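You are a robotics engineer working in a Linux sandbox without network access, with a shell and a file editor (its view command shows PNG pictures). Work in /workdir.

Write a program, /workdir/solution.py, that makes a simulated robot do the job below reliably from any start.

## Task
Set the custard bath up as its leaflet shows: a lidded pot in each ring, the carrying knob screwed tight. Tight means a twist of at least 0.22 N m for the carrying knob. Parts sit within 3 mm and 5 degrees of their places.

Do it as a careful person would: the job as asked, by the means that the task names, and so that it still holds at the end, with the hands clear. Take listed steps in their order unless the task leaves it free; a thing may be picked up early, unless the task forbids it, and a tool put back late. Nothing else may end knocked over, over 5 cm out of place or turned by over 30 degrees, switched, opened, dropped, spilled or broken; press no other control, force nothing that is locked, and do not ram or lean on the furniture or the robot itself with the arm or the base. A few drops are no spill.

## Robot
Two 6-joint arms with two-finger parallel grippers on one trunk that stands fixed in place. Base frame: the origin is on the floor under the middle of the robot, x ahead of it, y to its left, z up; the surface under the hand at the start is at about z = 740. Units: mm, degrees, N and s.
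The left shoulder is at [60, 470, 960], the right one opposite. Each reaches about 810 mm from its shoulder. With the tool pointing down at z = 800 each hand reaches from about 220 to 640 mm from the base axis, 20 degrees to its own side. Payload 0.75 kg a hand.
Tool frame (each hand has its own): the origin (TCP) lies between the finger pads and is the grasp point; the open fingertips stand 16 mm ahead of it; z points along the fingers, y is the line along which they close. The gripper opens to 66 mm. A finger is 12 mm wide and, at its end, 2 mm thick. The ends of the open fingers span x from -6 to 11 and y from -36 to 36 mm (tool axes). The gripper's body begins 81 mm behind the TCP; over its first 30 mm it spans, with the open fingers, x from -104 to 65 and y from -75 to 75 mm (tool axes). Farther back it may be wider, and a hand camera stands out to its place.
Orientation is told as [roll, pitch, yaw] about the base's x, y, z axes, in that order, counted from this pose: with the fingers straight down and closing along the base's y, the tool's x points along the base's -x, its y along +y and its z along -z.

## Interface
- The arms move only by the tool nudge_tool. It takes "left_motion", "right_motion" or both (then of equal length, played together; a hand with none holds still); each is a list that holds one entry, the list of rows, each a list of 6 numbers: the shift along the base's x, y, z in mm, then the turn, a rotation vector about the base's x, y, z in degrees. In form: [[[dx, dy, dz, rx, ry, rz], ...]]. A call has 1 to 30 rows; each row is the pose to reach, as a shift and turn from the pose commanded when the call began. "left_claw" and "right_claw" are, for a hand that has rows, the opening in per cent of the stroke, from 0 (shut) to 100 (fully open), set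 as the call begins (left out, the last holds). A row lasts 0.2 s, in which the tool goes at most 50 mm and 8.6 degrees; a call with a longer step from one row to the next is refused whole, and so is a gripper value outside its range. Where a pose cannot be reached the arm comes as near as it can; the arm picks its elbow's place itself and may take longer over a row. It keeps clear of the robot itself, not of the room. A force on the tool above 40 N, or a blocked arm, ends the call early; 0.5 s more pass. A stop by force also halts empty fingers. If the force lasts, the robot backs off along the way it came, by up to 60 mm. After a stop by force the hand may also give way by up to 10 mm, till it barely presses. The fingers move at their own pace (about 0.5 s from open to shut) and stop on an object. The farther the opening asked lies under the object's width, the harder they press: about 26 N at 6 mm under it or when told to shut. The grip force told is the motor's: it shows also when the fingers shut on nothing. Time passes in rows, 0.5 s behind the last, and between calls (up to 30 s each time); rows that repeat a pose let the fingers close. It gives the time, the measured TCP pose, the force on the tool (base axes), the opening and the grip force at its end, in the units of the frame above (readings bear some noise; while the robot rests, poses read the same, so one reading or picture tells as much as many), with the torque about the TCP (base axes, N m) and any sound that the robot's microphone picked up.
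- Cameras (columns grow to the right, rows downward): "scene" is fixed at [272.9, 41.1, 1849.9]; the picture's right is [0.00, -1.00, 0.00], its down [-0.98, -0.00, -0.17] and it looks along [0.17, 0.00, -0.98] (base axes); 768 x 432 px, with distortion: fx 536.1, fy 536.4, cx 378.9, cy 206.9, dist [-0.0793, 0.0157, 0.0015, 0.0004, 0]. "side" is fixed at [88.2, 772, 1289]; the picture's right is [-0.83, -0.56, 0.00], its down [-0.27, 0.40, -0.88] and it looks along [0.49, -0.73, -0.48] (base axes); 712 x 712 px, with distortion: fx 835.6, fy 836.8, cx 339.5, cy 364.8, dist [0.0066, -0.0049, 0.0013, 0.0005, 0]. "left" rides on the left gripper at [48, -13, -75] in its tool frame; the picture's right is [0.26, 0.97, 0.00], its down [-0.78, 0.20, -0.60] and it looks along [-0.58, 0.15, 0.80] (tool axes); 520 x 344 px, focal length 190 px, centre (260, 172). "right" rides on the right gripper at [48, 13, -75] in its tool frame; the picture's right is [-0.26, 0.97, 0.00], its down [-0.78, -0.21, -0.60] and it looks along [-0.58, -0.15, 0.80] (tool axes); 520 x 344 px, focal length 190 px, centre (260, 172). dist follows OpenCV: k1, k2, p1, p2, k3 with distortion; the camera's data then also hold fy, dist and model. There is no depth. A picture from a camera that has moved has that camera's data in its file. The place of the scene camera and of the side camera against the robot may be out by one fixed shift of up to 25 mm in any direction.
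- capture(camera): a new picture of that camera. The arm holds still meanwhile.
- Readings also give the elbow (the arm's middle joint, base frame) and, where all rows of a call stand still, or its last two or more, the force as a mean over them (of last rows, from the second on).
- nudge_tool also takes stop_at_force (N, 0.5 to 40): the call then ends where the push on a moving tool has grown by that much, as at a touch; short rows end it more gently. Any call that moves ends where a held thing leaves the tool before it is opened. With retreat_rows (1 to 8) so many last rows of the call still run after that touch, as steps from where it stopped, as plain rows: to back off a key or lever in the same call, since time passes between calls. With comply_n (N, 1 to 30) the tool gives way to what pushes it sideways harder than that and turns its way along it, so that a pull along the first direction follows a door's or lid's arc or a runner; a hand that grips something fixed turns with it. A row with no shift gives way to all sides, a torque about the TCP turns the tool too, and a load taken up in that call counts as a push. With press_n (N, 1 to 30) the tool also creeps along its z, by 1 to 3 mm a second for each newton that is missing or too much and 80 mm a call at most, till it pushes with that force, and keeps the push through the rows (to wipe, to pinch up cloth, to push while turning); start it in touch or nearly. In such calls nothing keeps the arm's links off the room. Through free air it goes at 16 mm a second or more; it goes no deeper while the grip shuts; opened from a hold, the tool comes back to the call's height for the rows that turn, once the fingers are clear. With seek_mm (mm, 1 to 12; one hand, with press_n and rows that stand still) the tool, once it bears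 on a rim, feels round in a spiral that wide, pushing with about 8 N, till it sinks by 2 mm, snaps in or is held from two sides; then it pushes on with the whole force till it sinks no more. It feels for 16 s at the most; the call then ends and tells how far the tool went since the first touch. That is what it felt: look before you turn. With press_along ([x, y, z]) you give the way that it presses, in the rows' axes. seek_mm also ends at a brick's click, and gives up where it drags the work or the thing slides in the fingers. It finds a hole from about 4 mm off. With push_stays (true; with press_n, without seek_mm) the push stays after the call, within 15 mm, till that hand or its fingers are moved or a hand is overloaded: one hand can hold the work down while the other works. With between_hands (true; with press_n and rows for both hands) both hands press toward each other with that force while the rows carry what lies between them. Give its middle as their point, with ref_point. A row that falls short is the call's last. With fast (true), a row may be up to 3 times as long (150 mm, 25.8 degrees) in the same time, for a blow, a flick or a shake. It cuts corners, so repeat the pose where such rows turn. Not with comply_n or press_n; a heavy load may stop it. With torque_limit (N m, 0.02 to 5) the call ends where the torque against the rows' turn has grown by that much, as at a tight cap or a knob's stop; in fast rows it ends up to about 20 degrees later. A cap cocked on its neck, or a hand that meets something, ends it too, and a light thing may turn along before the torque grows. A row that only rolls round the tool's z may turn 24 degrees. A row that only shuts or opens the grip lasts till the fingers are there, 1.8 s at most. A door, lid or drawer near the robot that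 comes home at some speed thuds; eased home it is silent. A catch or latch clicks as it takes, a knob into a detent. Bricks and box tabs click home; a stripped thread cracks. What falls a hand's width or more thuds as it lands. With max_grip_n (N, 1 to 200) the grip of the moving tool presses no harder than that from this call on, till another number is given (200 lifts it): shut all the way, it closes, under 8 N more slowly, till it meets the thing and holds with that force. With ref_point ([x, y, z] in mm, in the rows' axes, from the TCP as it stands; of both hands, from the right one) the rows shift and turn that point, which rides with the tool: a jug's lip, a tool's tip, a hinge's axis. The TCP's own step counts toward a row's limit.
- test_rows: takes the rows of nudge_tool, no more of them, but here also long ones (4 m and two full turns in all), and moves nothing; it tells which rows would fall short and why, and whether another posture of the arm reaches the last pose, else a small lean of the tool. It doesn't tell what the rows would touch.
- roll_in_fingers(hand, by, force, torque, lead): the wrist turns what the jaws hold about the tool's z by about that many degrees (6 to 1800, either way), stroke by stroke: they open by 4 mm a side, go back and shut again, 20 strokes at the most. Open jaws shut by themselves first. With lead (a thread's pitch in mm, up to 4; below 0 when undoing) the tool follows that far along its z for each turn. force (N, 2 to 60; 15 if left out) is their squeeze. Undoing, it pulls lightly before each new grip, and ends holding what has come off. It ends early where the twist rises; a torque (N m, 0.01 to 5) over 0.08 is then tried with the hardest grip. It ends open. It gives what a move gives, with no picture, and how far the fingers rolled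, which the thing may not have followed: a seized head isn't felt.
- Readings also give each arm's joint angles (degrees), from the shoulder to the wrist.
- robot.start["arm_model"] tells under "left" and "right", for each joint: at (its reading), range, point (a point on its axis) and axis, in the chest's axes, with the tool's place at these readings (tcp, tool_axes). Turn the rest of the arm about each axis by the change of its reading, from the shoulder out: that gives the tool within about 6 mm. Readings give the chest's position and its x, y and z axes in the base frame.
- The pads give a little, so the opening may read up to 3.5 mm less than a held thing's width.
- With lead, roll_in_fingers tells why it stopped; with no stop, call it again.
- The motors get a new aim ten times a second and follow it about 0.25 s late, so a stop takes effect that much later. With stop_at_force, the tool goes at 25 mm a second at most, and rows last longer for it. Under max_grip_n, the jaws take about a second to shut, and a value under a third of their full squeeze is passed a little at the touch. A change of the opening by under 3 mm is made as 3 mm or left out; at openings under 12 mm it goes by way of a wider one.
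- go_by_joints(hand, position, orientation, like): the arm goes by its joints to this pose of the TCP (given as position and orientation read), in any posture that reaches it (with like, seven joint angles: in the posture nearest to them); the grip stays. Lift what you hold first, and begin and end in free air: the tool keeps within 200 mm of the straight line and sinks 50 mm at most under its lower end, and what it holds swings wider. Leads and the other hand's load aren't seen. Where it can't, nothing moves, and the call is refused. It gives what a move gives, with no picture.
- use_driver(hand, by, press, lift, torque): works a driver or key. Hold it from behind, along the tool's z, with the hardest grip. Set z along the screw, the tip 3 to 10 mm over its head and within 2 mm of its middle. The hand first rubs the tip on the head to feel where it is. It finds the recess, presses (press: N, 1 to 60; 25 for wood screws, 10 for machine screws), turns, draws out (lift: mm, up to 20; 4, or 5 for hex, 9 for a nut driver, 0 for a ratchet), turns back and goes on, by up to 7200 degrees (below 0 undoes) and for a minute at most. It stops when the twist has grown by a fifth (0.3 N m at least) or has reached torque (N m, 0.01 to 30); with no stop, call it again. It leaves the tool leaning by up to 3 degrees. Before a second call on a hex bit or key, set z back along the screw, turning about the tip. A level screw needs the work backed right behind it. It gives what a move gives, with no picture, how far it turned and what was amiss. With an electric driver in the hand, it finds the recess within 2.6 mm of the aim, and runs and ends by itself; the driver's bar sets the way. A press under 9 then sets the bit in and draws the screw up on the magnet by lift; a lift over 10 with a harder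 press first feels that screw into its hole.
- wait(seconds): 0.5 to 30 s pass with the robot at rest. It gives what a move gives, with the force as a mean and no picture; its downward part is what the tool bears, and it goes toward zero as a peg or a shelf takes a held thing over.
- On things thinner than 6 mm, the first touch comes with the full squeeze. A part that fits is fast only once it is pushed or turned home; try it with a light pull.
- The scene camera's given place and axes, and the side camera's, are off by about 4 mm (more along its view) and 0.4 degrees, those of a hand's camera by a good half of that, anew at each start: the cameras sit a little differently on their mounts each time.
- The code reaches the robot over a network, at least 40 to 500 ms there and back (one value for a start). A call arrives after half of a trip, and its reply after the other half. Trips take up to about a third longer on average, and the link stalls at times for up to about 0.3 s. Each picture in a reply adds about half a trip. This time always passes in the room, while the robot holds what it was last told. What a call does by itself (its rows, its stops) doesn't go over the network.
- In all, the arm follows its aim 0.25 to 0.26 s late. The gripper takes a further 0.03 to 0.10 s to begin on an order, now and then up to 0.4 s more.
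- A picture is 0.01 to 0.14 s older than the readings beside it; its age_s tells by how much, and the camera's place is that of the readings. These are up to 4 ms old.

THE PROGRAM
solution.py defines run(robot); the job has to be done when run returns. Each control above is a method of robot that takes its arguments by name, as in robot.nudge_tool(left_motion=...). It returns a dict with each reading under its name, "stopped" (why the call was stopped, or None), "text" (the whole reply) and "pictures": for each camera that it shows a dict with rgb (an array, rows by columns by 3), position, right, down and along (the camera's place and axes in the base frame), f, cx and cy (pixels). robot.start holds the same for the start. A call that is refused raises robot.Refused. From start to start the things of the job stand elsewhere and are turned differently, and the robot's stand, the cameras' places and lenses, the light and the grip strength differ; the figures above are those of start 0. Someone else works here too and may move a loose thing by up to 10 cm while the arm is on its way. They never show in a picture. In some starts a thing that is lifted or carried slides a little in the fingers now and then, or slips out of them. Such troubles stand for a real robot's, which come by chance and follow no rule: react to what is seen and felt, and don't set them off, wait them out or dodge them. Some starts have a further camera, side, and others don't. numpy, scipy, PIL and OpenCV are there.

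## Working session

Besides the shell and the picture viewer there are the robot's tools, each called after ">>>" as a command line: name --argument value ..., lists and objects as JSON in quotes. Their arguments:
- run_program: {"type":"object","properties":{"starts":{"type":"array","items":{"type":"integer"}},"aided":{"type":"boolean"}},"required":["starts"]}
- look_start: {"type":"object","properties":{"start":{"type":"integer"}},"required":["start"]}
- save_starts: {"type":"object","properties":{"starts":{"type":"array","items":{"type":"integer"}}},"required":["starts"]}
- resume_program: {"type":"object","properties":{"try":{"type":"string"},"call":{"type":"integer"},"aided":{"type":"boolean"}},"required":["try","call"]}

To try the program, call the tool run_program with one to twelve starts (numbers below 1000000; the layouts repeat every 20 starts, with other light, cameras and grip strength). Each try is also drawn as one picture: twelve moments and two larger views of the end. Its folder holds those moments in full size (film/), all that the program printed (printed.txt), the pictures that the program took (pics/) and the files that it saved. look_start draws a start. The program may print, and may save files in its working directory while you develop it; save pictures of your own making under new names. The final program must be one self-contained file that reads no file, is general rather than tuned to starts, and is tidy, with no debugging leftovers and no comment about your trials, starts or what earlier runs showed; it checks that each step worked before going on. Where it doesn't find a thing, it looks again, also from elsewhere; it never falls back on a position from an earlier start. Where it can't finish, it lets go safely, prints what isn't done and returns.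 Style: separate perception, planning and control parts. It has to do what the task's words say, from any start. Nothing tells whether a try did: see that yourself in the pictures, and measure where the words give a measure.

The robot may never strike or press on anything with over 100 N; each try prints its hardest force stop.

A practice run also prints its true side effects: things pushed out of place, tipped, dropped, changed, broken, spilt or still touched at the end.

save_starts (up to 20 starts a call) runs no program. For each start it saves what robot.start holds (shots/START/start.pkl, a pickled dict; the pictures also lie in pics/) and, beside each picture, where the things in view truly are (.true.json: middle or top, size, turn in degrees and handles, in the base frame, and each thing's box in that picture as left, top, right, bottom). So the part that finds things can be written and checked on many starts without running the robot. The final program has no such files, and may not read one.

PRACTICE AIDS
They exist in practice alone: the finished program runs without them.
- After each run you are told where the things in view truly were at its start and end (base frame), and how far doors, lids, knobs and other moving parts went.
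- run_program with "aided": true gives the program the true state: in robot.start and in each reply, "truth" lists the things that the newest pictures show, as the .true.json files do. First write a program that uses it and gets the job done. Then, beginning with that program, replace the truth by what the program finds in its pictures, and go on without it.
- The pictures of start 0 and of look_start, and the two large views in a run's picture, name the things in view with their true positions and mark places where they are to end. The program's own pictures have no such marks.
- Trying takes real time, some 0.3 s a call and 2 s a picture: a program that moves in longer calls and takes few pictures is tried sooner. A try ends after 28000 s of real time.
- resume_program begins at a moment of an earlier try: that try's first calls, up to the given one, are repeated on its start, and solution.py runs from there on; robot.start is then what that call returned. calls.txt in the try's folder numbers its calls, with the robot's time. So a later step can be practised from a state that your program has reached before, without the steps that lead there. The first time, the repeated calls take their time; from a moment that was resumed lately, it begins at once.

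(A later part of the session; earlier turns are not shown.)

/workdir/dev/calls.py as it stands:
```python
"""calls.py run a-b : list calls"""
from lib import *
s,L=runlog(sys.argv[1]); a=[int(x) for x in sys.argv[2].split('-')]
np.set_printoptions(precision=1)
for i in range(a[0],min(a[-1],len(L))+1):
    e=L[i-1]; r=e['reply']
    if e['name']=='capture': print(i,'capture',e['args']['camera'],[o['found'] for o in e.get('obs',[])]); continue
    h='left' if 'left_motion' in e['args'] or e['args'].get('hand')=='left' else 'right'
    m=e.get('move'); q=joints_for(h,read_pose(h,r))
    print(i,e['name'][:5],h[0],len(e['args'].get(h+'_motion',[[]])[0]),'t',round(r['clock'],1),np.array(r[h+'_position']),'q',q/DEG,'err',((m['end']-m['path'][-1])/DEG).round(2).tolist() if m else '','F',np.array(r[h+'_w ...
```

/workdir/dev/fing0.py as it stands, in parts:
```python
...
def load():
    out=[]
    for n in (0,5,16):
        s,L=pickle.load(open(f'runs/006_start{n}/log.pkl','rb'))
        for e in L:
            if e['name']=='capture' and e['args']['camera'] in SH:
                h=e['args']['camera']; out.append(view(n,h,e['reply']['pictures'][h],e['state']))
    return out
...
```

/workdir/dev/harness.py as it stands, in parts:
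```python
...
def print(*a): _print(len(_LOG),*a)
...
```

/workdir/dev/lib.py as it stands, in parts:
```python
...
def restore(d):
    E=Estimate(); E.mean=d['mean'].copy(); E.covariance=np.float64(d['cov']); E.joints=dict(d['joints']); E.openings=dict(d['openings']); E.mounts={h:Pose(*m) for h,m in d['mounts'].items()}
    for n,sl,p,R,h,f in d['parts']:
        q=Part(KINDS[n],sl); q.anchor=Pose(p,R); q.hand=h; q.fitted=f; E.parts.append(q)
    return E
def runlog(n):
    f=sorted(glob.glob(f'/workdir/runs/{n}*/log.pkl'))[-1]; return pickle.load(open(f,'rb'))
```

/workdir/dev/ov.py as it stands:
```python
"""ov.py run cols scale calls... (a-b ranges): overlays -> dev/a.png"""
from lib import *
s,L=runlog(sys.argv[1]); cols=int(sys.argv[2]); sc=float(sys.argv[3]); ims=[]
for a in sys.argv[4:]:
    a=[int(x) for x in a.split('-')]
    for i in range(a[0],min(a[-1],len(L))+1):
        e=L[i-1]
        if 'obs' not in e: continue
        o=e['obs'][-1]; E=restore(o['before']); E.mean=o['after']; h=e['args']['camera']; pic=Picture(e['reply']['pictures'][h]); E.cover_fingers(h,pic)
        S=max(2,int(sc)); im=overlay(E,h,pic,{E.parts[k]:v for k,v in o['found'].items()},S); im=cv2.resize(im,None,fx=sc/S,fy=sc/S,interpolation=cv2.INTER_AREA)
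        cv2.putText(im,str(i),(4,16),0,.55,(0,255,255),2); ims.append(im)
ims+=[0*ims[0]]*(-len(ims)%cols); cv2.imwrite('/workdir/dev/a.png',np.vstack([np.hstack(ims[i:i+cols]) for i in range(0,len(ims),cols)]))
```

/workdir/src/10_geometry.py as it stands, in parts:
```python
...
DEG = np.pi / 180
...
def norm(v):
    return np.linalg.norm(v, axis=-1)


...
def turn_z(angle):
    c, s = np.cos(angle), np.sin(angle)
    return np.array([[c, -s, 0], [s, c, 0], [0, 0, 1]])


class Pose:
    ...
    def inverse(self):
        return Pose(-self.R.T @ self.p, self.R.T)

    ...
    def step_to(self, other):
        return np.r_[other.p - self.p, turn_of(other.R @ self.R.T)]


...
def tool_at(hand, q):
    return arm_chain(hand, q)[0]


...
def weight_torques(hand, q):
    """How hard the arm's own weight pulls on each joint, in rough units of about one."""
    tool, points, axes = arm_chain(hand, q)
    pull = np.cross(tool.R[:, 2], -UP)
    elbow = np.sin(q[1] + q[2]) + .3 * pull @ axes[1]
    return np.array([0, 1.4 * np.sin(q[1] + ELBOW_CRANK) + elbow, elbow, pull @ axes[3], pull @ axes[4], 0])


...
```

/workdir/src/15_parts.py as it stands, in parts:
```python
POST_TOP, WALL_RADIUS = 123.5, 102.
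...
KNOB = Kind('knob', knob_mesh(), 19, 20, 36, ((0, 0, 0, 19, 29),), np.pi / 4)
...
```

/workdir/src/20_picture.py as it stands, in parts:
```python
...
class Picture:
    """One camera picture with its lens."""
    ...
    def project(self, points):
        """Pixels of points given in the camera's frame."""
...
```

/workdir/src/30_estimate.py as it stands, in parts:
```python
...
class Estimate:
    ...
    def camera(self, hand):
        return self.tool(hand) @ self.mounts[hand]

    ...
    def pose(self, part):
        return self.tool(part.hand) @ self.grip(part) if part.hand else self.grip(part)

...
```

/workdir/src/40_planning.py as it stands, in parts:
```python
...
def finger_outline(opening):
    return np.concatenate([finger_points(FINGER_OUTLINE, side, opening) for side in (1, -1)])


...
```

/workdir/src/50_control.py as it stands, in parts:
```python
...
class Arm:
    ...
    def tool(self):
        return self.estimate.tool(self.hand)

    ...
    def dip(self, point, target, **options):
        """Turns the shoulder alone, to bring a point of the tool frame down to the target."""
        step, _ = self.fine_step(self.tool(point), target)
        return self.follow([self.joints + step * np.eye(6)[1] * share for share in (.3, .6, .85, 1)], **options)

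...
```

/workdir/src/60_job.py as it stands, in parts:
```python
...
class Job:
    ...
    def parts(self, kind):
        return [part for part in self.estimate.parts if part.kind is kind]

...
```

View /workdir/dev/a.png

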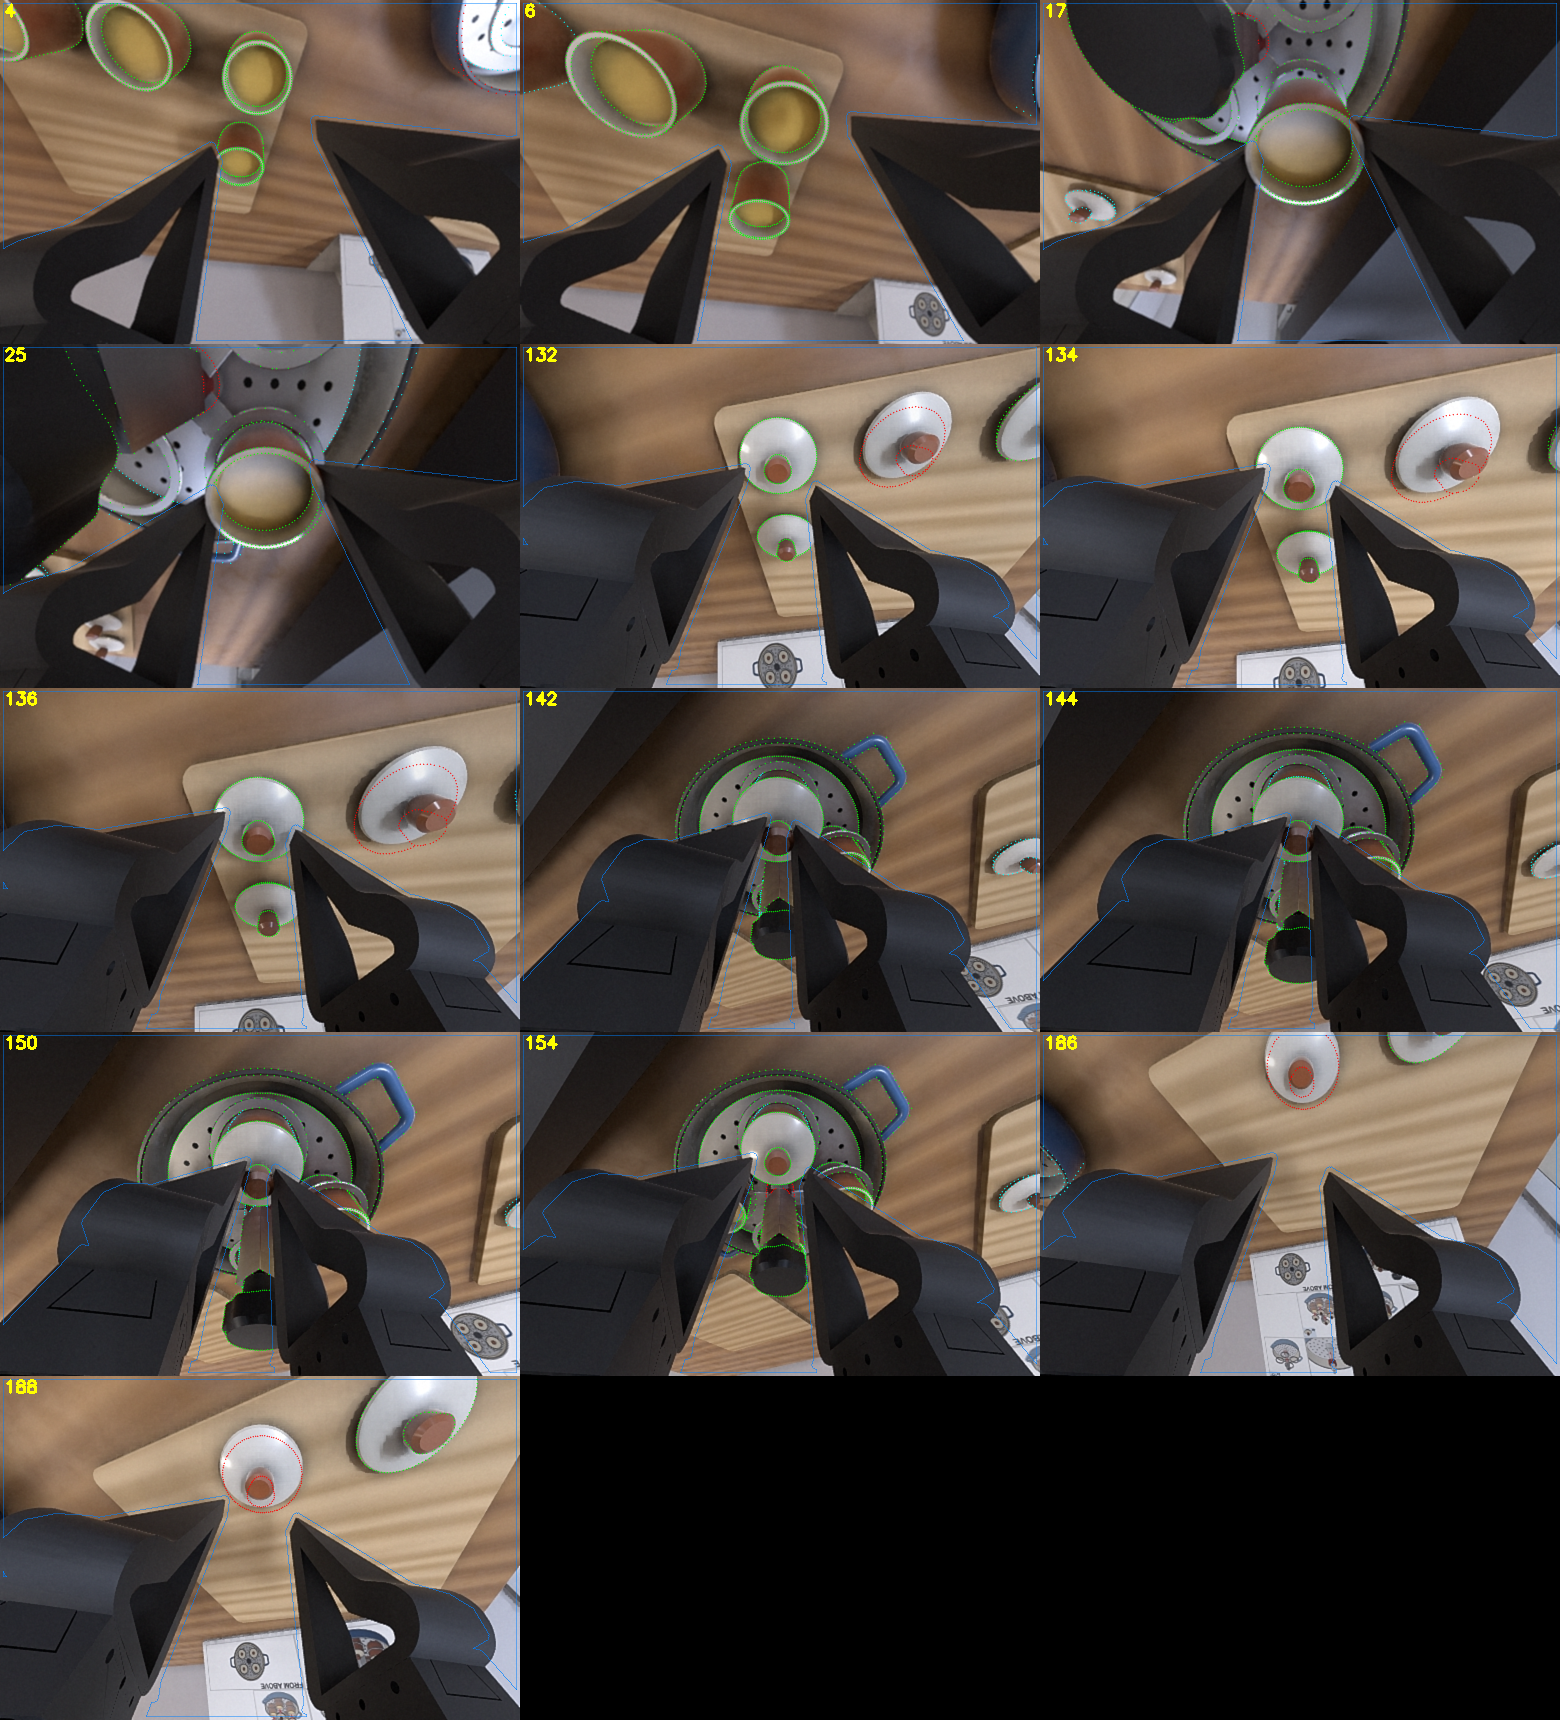

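```bash
cd /workdir/dev && sed -n 17,33p ../runs/014_start5/printed.txt | cut -c1-200; python calls.py 014 50-63; python ov.py 014 3 1 50-63; python - <<'E'
from lib import *
s,L=runlog('014')
for i in (27,55,57,59,90,121):
    o=L[i-1]['obs'][-1]; E=restore(o['before']); E.mean=o['after']; T=E.tool('right')
    k=[p for p in E.parts if p.kind is KNOB][0]
    print(i,'knob top in tool',T.inverse(E.pose(k)((0,0,29))),'up in tool',T.R[2], 'tips',T(finger_outline(51))[:,2].min())
E
```

```text
42   grip error [ 1.9  1.4 -0.7]
43   width 51.3 33.2
45   held True [1.  0.  9.7] [ -9.5   0.5 -56.5] 51.3 at [ 470.  -316.3  772.3] 0.3
49   held True [1.1 0.  9.6] [ -9.5   0.8 -56.5] 51.3 at [355.2  23.3 804.3] 0.8
51   held True [1.1 0.  9.7] [ -9.5   0.7 -56.5] 51.3 at [356.4  27.  793.4] 0.3
52   held True [1.  0.  9.7] [ -9.4   0.7 -56.5] 51.3 at [356.4  27.  793.4] 0.3
53   dipped [-2.4 -1.5  1.9]
54   down 17.299999999999997 [-0.2 -0.8 -1.7] [9.2, 13.9, -1.6]
55   held True [1.3 0.2 9.6] [ -9.3   1.9 -56.5] 51.3 at [358.5  25.5 770.6] 1.2
56   down 10 [-1.1 -0.6  0.9] [-3.5, -4.9, -0.2]
57   held None [1.3 0.2 9.6] [ -9.3   1.9 -56.5] 51.3 at [356.7  25.8 765.8] 0.1
58   down -3 [ 0.4  0.9 11.9] [-6.5, -12.7, 10.3]
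59   held None [1.3 0.2 9.6] [ -9.3   1.9 -56.5] 51.3 at [358.2  27.5 763.7] 0.4
63   seated True [-3.4 -3.5  4.1] 2.5
64 take pot right 0 False 10
74   grip error [ 2.5  0.  -0.7]
75   width 51.0 32.9
50 nudge r 4 t 608.0 [358.6  17.1 849.1] q [ 57.7  47.   57.1   2.5  70.  -23.9] err [0.08, 0.37, 0.0, 0.15, -0.17, -0.16] F [ 5.7 10.7 -2.4] w 51.3 
51 capture right [{11: True, 8: True, 2: True}]
52 capture right [{11: True, 8: True, 2: True}]
53 nudge r 6 t 611.5 [357.9  15.7 842.7] q [ 57.7  47.6  57.3   2.5  70.  -23.9] err [0.0, -0.3, 0.15, -0.05, -0.08, -0.01] F [-1.9 -3.2 -0.3] w 51.3 
54 nudge r 6 t 613.5 [359.3  16.  826. ] q [ 57.6  48.4  59.    2.4  66.6 -23.9] err [0.01, 0.06, 0.2, -0.09, -0.14, 0.09] F [ 9.2 13.9 -1.6] w 51.3 
55 capture right [{11: False, 8: True, 2: True, 3: True}]
56 nudge r 4 t 616.0 [358.5  16.2 820.9] q [ 57.3  49.1  58.7   3.6  66.8 -24.4] err [0.09, -0.29, 0.37, -0.08, -0.05, 0.33] F [-3.5 -4.9 -0.2] w 51.3 
57 capture right [{11: False, 3: True, 2: True}]
58 nudge r 5 t 618.5 [359.8  17.4 818.6] q [ 57.2  49.3  58.8   3.7  65.9 -24.3] err [0.0, -1.17, -0.08, -0.05, 0.81, 0.69] F [ -6.5 -12.7  10.3] w 51.3 
59 capture right [{11: False, 3: True}]
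60 nudge r 2 t 620.5 [360.   17.3 818.6] q [ 57.2  49.3  58.9   3.6  65.9 -24.1] err  F [ 2.1  2.1 -1.2] w 51.3 
61 nudge r 4 t 622.4 [360.3  17.5 818.8] q [ 57.2  49.3  58.9   3.6  65.8 -24.1] err  F [ 6.4 11.7  0.6] w 65.3 
62 nudge r 8 t 624.9 [360.2  16.5 846. ] q [ 57.3  47.3  57.1   3.2  69.8 -23.4] err [0.06, 0.22, 0.1, -0.2, -0.0, 0.24] F [-1.6 -1.8 -3.2] w 65.3 
63 capture right [{0: True, 11: True, 8: True, 2: True, 3: True}]
27 knob top in tool [ 55.54 -24.89 -69.9 ] up in tool [ 0.02 -0.   -1.  ] tips 794.6259604008756
55 knob top in tool [ 42.59  24.46 -61.79] up in tool [-0.16  0.01 -0.99] tips 809.7415468480093
57 knob top in tool [ 42.03  24.93 -66.04] up in tool [-0.16  0.03 -0.99] tips 804.3795005316612
59 knob top in tool [ 42.67  25.7  -68.72] up in tool [-0.17  0.03 -0.99] tips 802.2855684422295
90 knob top in tool [-55.26  -2.49 -71.17] up in tool [ 0.01  0.01 -1.  ] tips 794.9146680220703
121 knob top in tool [-58.5   26.89 -68.63] up in tool [-0.07 -0.01 -1.  ] tips 792.8309658381186
```

View /workdir/dev/a.png

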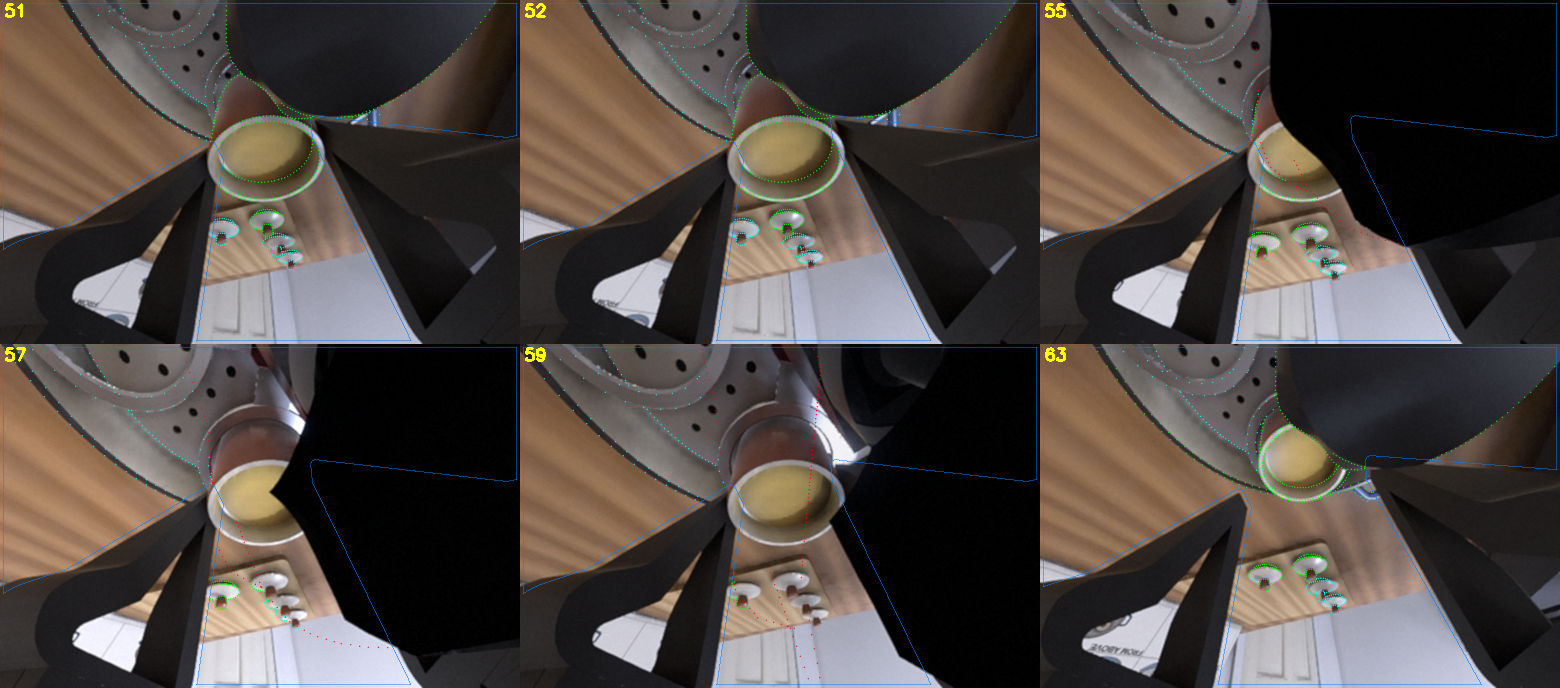

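```bash
cd /workdir
cd dev && cat > reg.py <<'E'
from lib import *
rows=[]
for run in sys.argv[1:]:
  for f in sorted(glob.glob(f'/workdir/runs/{run}*/log.pkl')):
    s,L=pickle.load(open(f,'rb'))
    for e in L:
        m=e.get('move')
        if not m or not m['free'] or e['name']!='nudge_tool' or e['reply']['stopped']: continue
        sense=np.zeros(6); P=[m['start']]+list(m['path'])
        for a,b in zip(P,P[1:]): sense=np.clip(sense+(b-a)/(.05*DEG),-1,1)
        lead=(P[-1]+m['sag']+sense*m['friction']-m['end'])/DEG
        h=m['hand']; d=tool_at(h,P[-1]).step_to(tool_at(h,m['end']))[:3]; mv=tool_at(h,P[0]).step_to(tool_at(h,P[-1]))[:3]
        rows.append(dict(g=(f.split('_start')[1].split('/')[0],h),sense=sense,lead=lead,w=weight_torques(h,P[-1]),tot=(P[-1]-P[0])/DEG,last=(P[-1]-P[-2])/DEG,err=(m['end']-P[-1])/DEG,d=turn_z(-P[-1][0])@d,mv=mv,held=m['held']))
print(len(rows))
for j in range(6):
    R=[r for r in rows if abs(r['sense'][j])==1 and abs(r['tot'][j])>.5]
    y=np.array([r['lead'][j] for r in R]); X=np.array([[1,r['sense'][j],r['w'][j],r['sense'][j]*abs(r['w'][j]),np.clip(r['last'][j],-2,2),bool(r['held'])*r['w'][j]] for r in R])
    c0=np.linalg.lstsq(X[:,:2],y,rcond=None)[0]; c=np.linalg.lstsq(X,y,rcond=None)[0]
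    print(j,len(R),'now %.2f'%np.sqrt(np.mean([r['err'][j]**2 for r in R])),c0,'%.2f'%(y-X[:,:2]@c0).std(),c,'%.2f'%(y-X@c).std(),'w range',X[:,2].min().round(1),X[:,2].max().round(1))
    for g in sorted({r['g'] for r in R}):
        k=np.array([r['g']==g for r in R]); cg=np.linalg.lstsq(X[k,:2],y[k],rcond=None)[0]
        if j in(1,2,4) and k.sum()>20 and len(sys.argv)<6: print('     ',g,k.sum(),cg,(y[k]-X[k,:2]@cg).std().round(2))
for name,sel in (('down',lambda r:r['mv'][2]<-8 and norm(r['mv'][:2])<20),('up',lambda r:r['mv'][2]>8 and norm(r['mv'][:2])<20),('far',lambda r:norm(r['mv'][:2])>50),('tiny',lambda r:norm(r['mv'])<6)):
    D=np.array([r['d'] for r in rows if sel(r)]); print(name,len(D),D.mean(0),D.std(0))
E
python reg.py 011 012 014
```

```text
180
0 30 now 0.12 [-0.04  0.11] 0.12 [-0.04  0.1   0.    0.    0.05  0.  ] 0.11 w range 0.0 0.0
1 133 now 0.32 [-1.13  0.83] 0.31 [ 0.12  0.39 -0.65  0.26 -0.01 -0.07] 0.16 w range 0.6 2.3
      ('5', 'left') 43 [-1.18  0.93] 0.26
      ('5', 'right') 76 [-1.09  0.77] 0.31
2 81 now 0.20 [-0.53  0.4 ] 0.18 [-0.32  0.38 -0.17  0.01  0.05 -0.15] 0.17 w range 0.6 1.1
      ('5', 'left') 26 [-0.54  0.4 ] 0.18
      ('5', 'right') 45 [-0.53  0.41] 0.19
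3 44 now 0.22 [-0.01  0.09] 0.18 [ 0.02  0.05 -0.26  0.02  0.21 -0.47] 0.12 w range -0.5 0.4
4 108 now 0.19 [0.02 0.25] 0.20 [ 0.05  0.13 -0.44  0.3   0.11  0.  ] 0.18 w range -0.4 0.5
      ('5', 'left') 36 [0.04 0.3 ] 0.24
      ('5', 'right') 60 [0.02 0.25] 0.17
5 60 now 0.20 [-0.05  0.19] 0.20 [-0.05  0.18  0.    0.    0.02  0.  ] 0.20 w range 0.0 0.0
down 46 [-0.11  0.11 -0.23] [0.94 0.73 1.42]
up 44 [-0.02 -0.2  -1.05] [1.13 0.3  2.76]
far 30 [-0.2  -0.04  0.31] [1.18 0.87 2.8 ]
tiny 49 [-0.01  0.12  0.  ] [0.61 0.51 0.56]
```

```bash
cd /workdir/dev && python - <<'E'
from lib import *
s,L=runlog('011_start5')
for i,e in enumerate(L):
    for o in e.get('obs',[]):
        if any(k in o['found'] for k in (2,3,4,5)):
            E=restore(o['before']); sd=np.sqrt(E.covariance.diagonal()[E.parts[4].slots[:2]]); E.mean=o['after']
            print(i+1,e['args']['camera'][0],{k:int(v) for k,v in o['found'].items()},[E.pose(E.parts[k]).p[:2].round(1).tolist() for k in (2,3,4,5)],sd)
E
python ov.py 011_start5 3 1 44-58
```

```text
46 l {1: 1, 4: 1, 3: 1, 2: 1, 6: 1} [[430.1, 222.2], [503.8, 208.9], [446.9, 304.2], [450.0, 388.5]] [7.95 7.24]
48 l {1: 1, 3: 1} [[430.6, 221.3], [504.3, 208.4], [446.8, 303.4], [450.1, 388.1]] [4.27 4.75]
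50 l {1: 1, 3: 1} [[430.3, 220.9], [504.2, 208.2], [446.3, 303.1], [449.8, 388.0]] [3.87 4.55]
60 l {1: 1, 5: 1, 3: 1} [[430.2, 220.9], [504.0, 208.1], [446.2, 303.0], [448.2, 389.2]] [3.76 4.52]
94 l {3: 1, 4: 0, 6: 1} [[431.0, 222.0], [505.0, 209.5], [446.8, 304.2], [448.5, 390.4]] [2.84 3.19]
96 l {3: 1, 4: 1, 6: 1} [[431.0, 222.4], [504.9, 210.0], [446.7, 304.3], [448.4, 390.8]] [2.43 2.65]
98 l {3: 1, 6: 1} [[430.7, 222.7], [504.6, 210.2], [446.5, 304.6], [448.3, 391.0]] [2.33 2.53]
101 l {3: 1, 6: 1} [[430.9, 222.5], [504.7, 210.0], [446.7, 304.4], [448.5, 390.8]] [2.31 2.51]
```

View /workdir/dev/a.png

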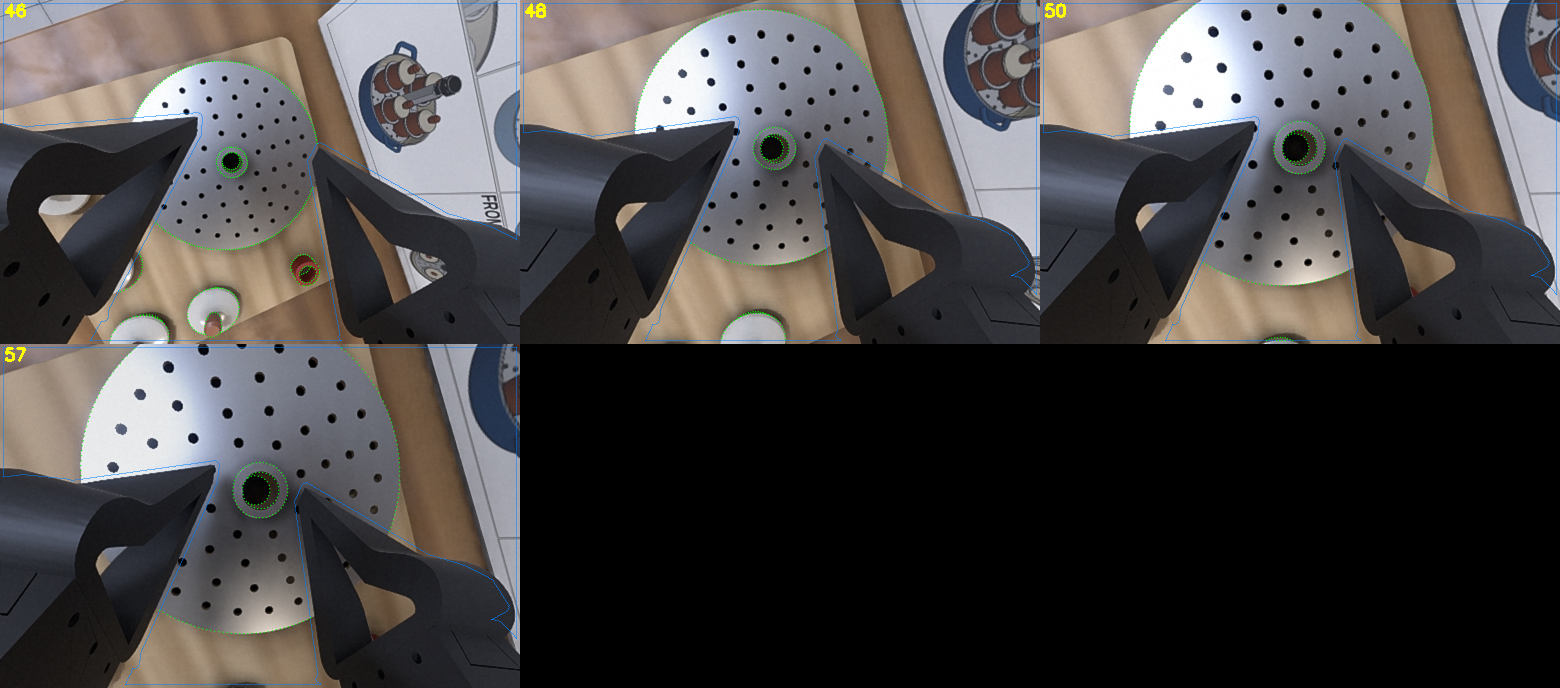

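View /workdir/runs/014_start5/film.png

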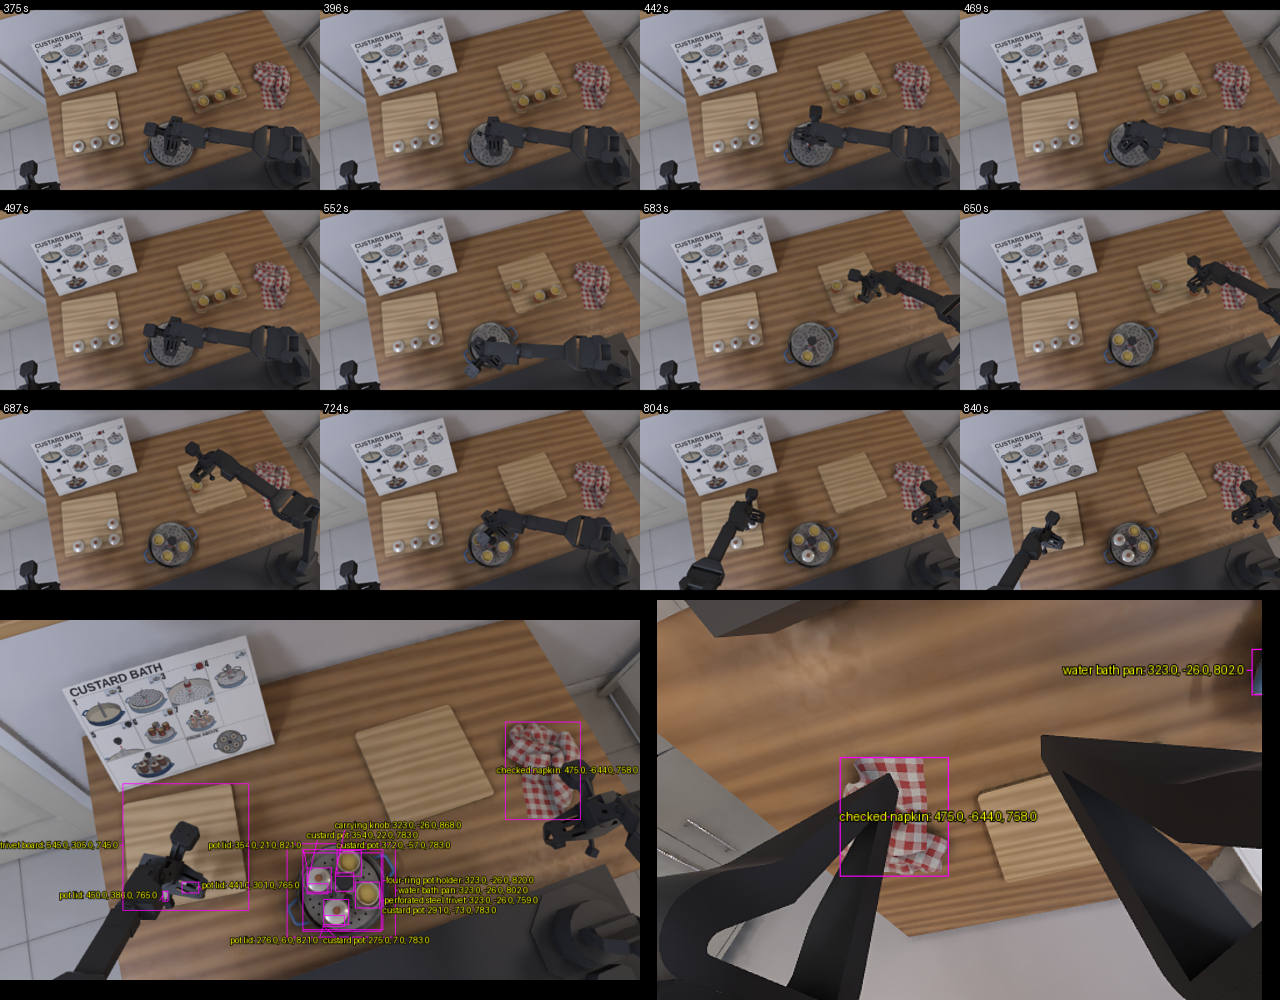

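```bash
cd /workdir/dev && python - <<'E'
from lib import *
s,L=runlog('011_start5')
for i in (83,85,120):
    o=L[i-1]['obs'][-1]; E=restore(o['before']); E.mean=o['after']; T=E.tool('left'); top=E.pose(E.parts[0])((0,0,POST_TOP))
    print(i,'stud top in tool',T.inverse(top),'in cam',E.camera('left').inverse(top),'mounts',E.mounts['left'].p,E.mounts['right'].p)
import os
ims=[]
for n in range(20):
    d=pickle.load(open(f'/workdir/shots/{n}/start.pkl','rb'))
    if 'side' not in d['pictures']: continue
    pic=Picture(d['pictures']['side']); c=np.array(d['pictures']['left']['position']); u=pic.project(pic.given_pose.inverse(c))
    if not(40<u[0]<670 and 40<u[1]<670): continue
    s=3.; im=cv2.warpAffine(np.clip(255*(pic.rgb/255)**.55,0,255).astype(np.uint8)[...,::-1],np.array([[s,0,195-s*u[0]],[0,s,195-s*u[1]]]),(390,390),flags=cv2.INTER_CUBIC); ims.append(im)
for n in range(20):
    d=pickle.load(open(f'/workdir/shots/{n}/start.pkl','rb'))
ims=ims[:8]; ims+=[0*ims[0]]*(-len(ims)%4); cv2.imwrite('b.png',np.vstack([np.hstack(ims[i:i+4]) for i in range(0,len(ims),4)]))
E
python ov.py 011_start5 3 1 83 85 120
```

```text
83 stud top in tool [ 46.83   0.67 -67.55] in cam [11.57 -0.85 11.07] mounts [ 49.57 -12.03 -76.95] [ 46.84   9.82 -69.56]
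85 stud top in tool [ 52.19   0.6  -77.93] in cam [12.88  1.18 -0.36] mounts [ 49.57 -12.03 -76.95] [ 46.84   9.82 -69.56]
120 stud top in tool [ 37.63  -2.21 -63.41] in cam [ 6.42  3.21 19.26] mounts [ 49.57 -12.03 -76.95] [ 46.84   9.82 -69.56]
```

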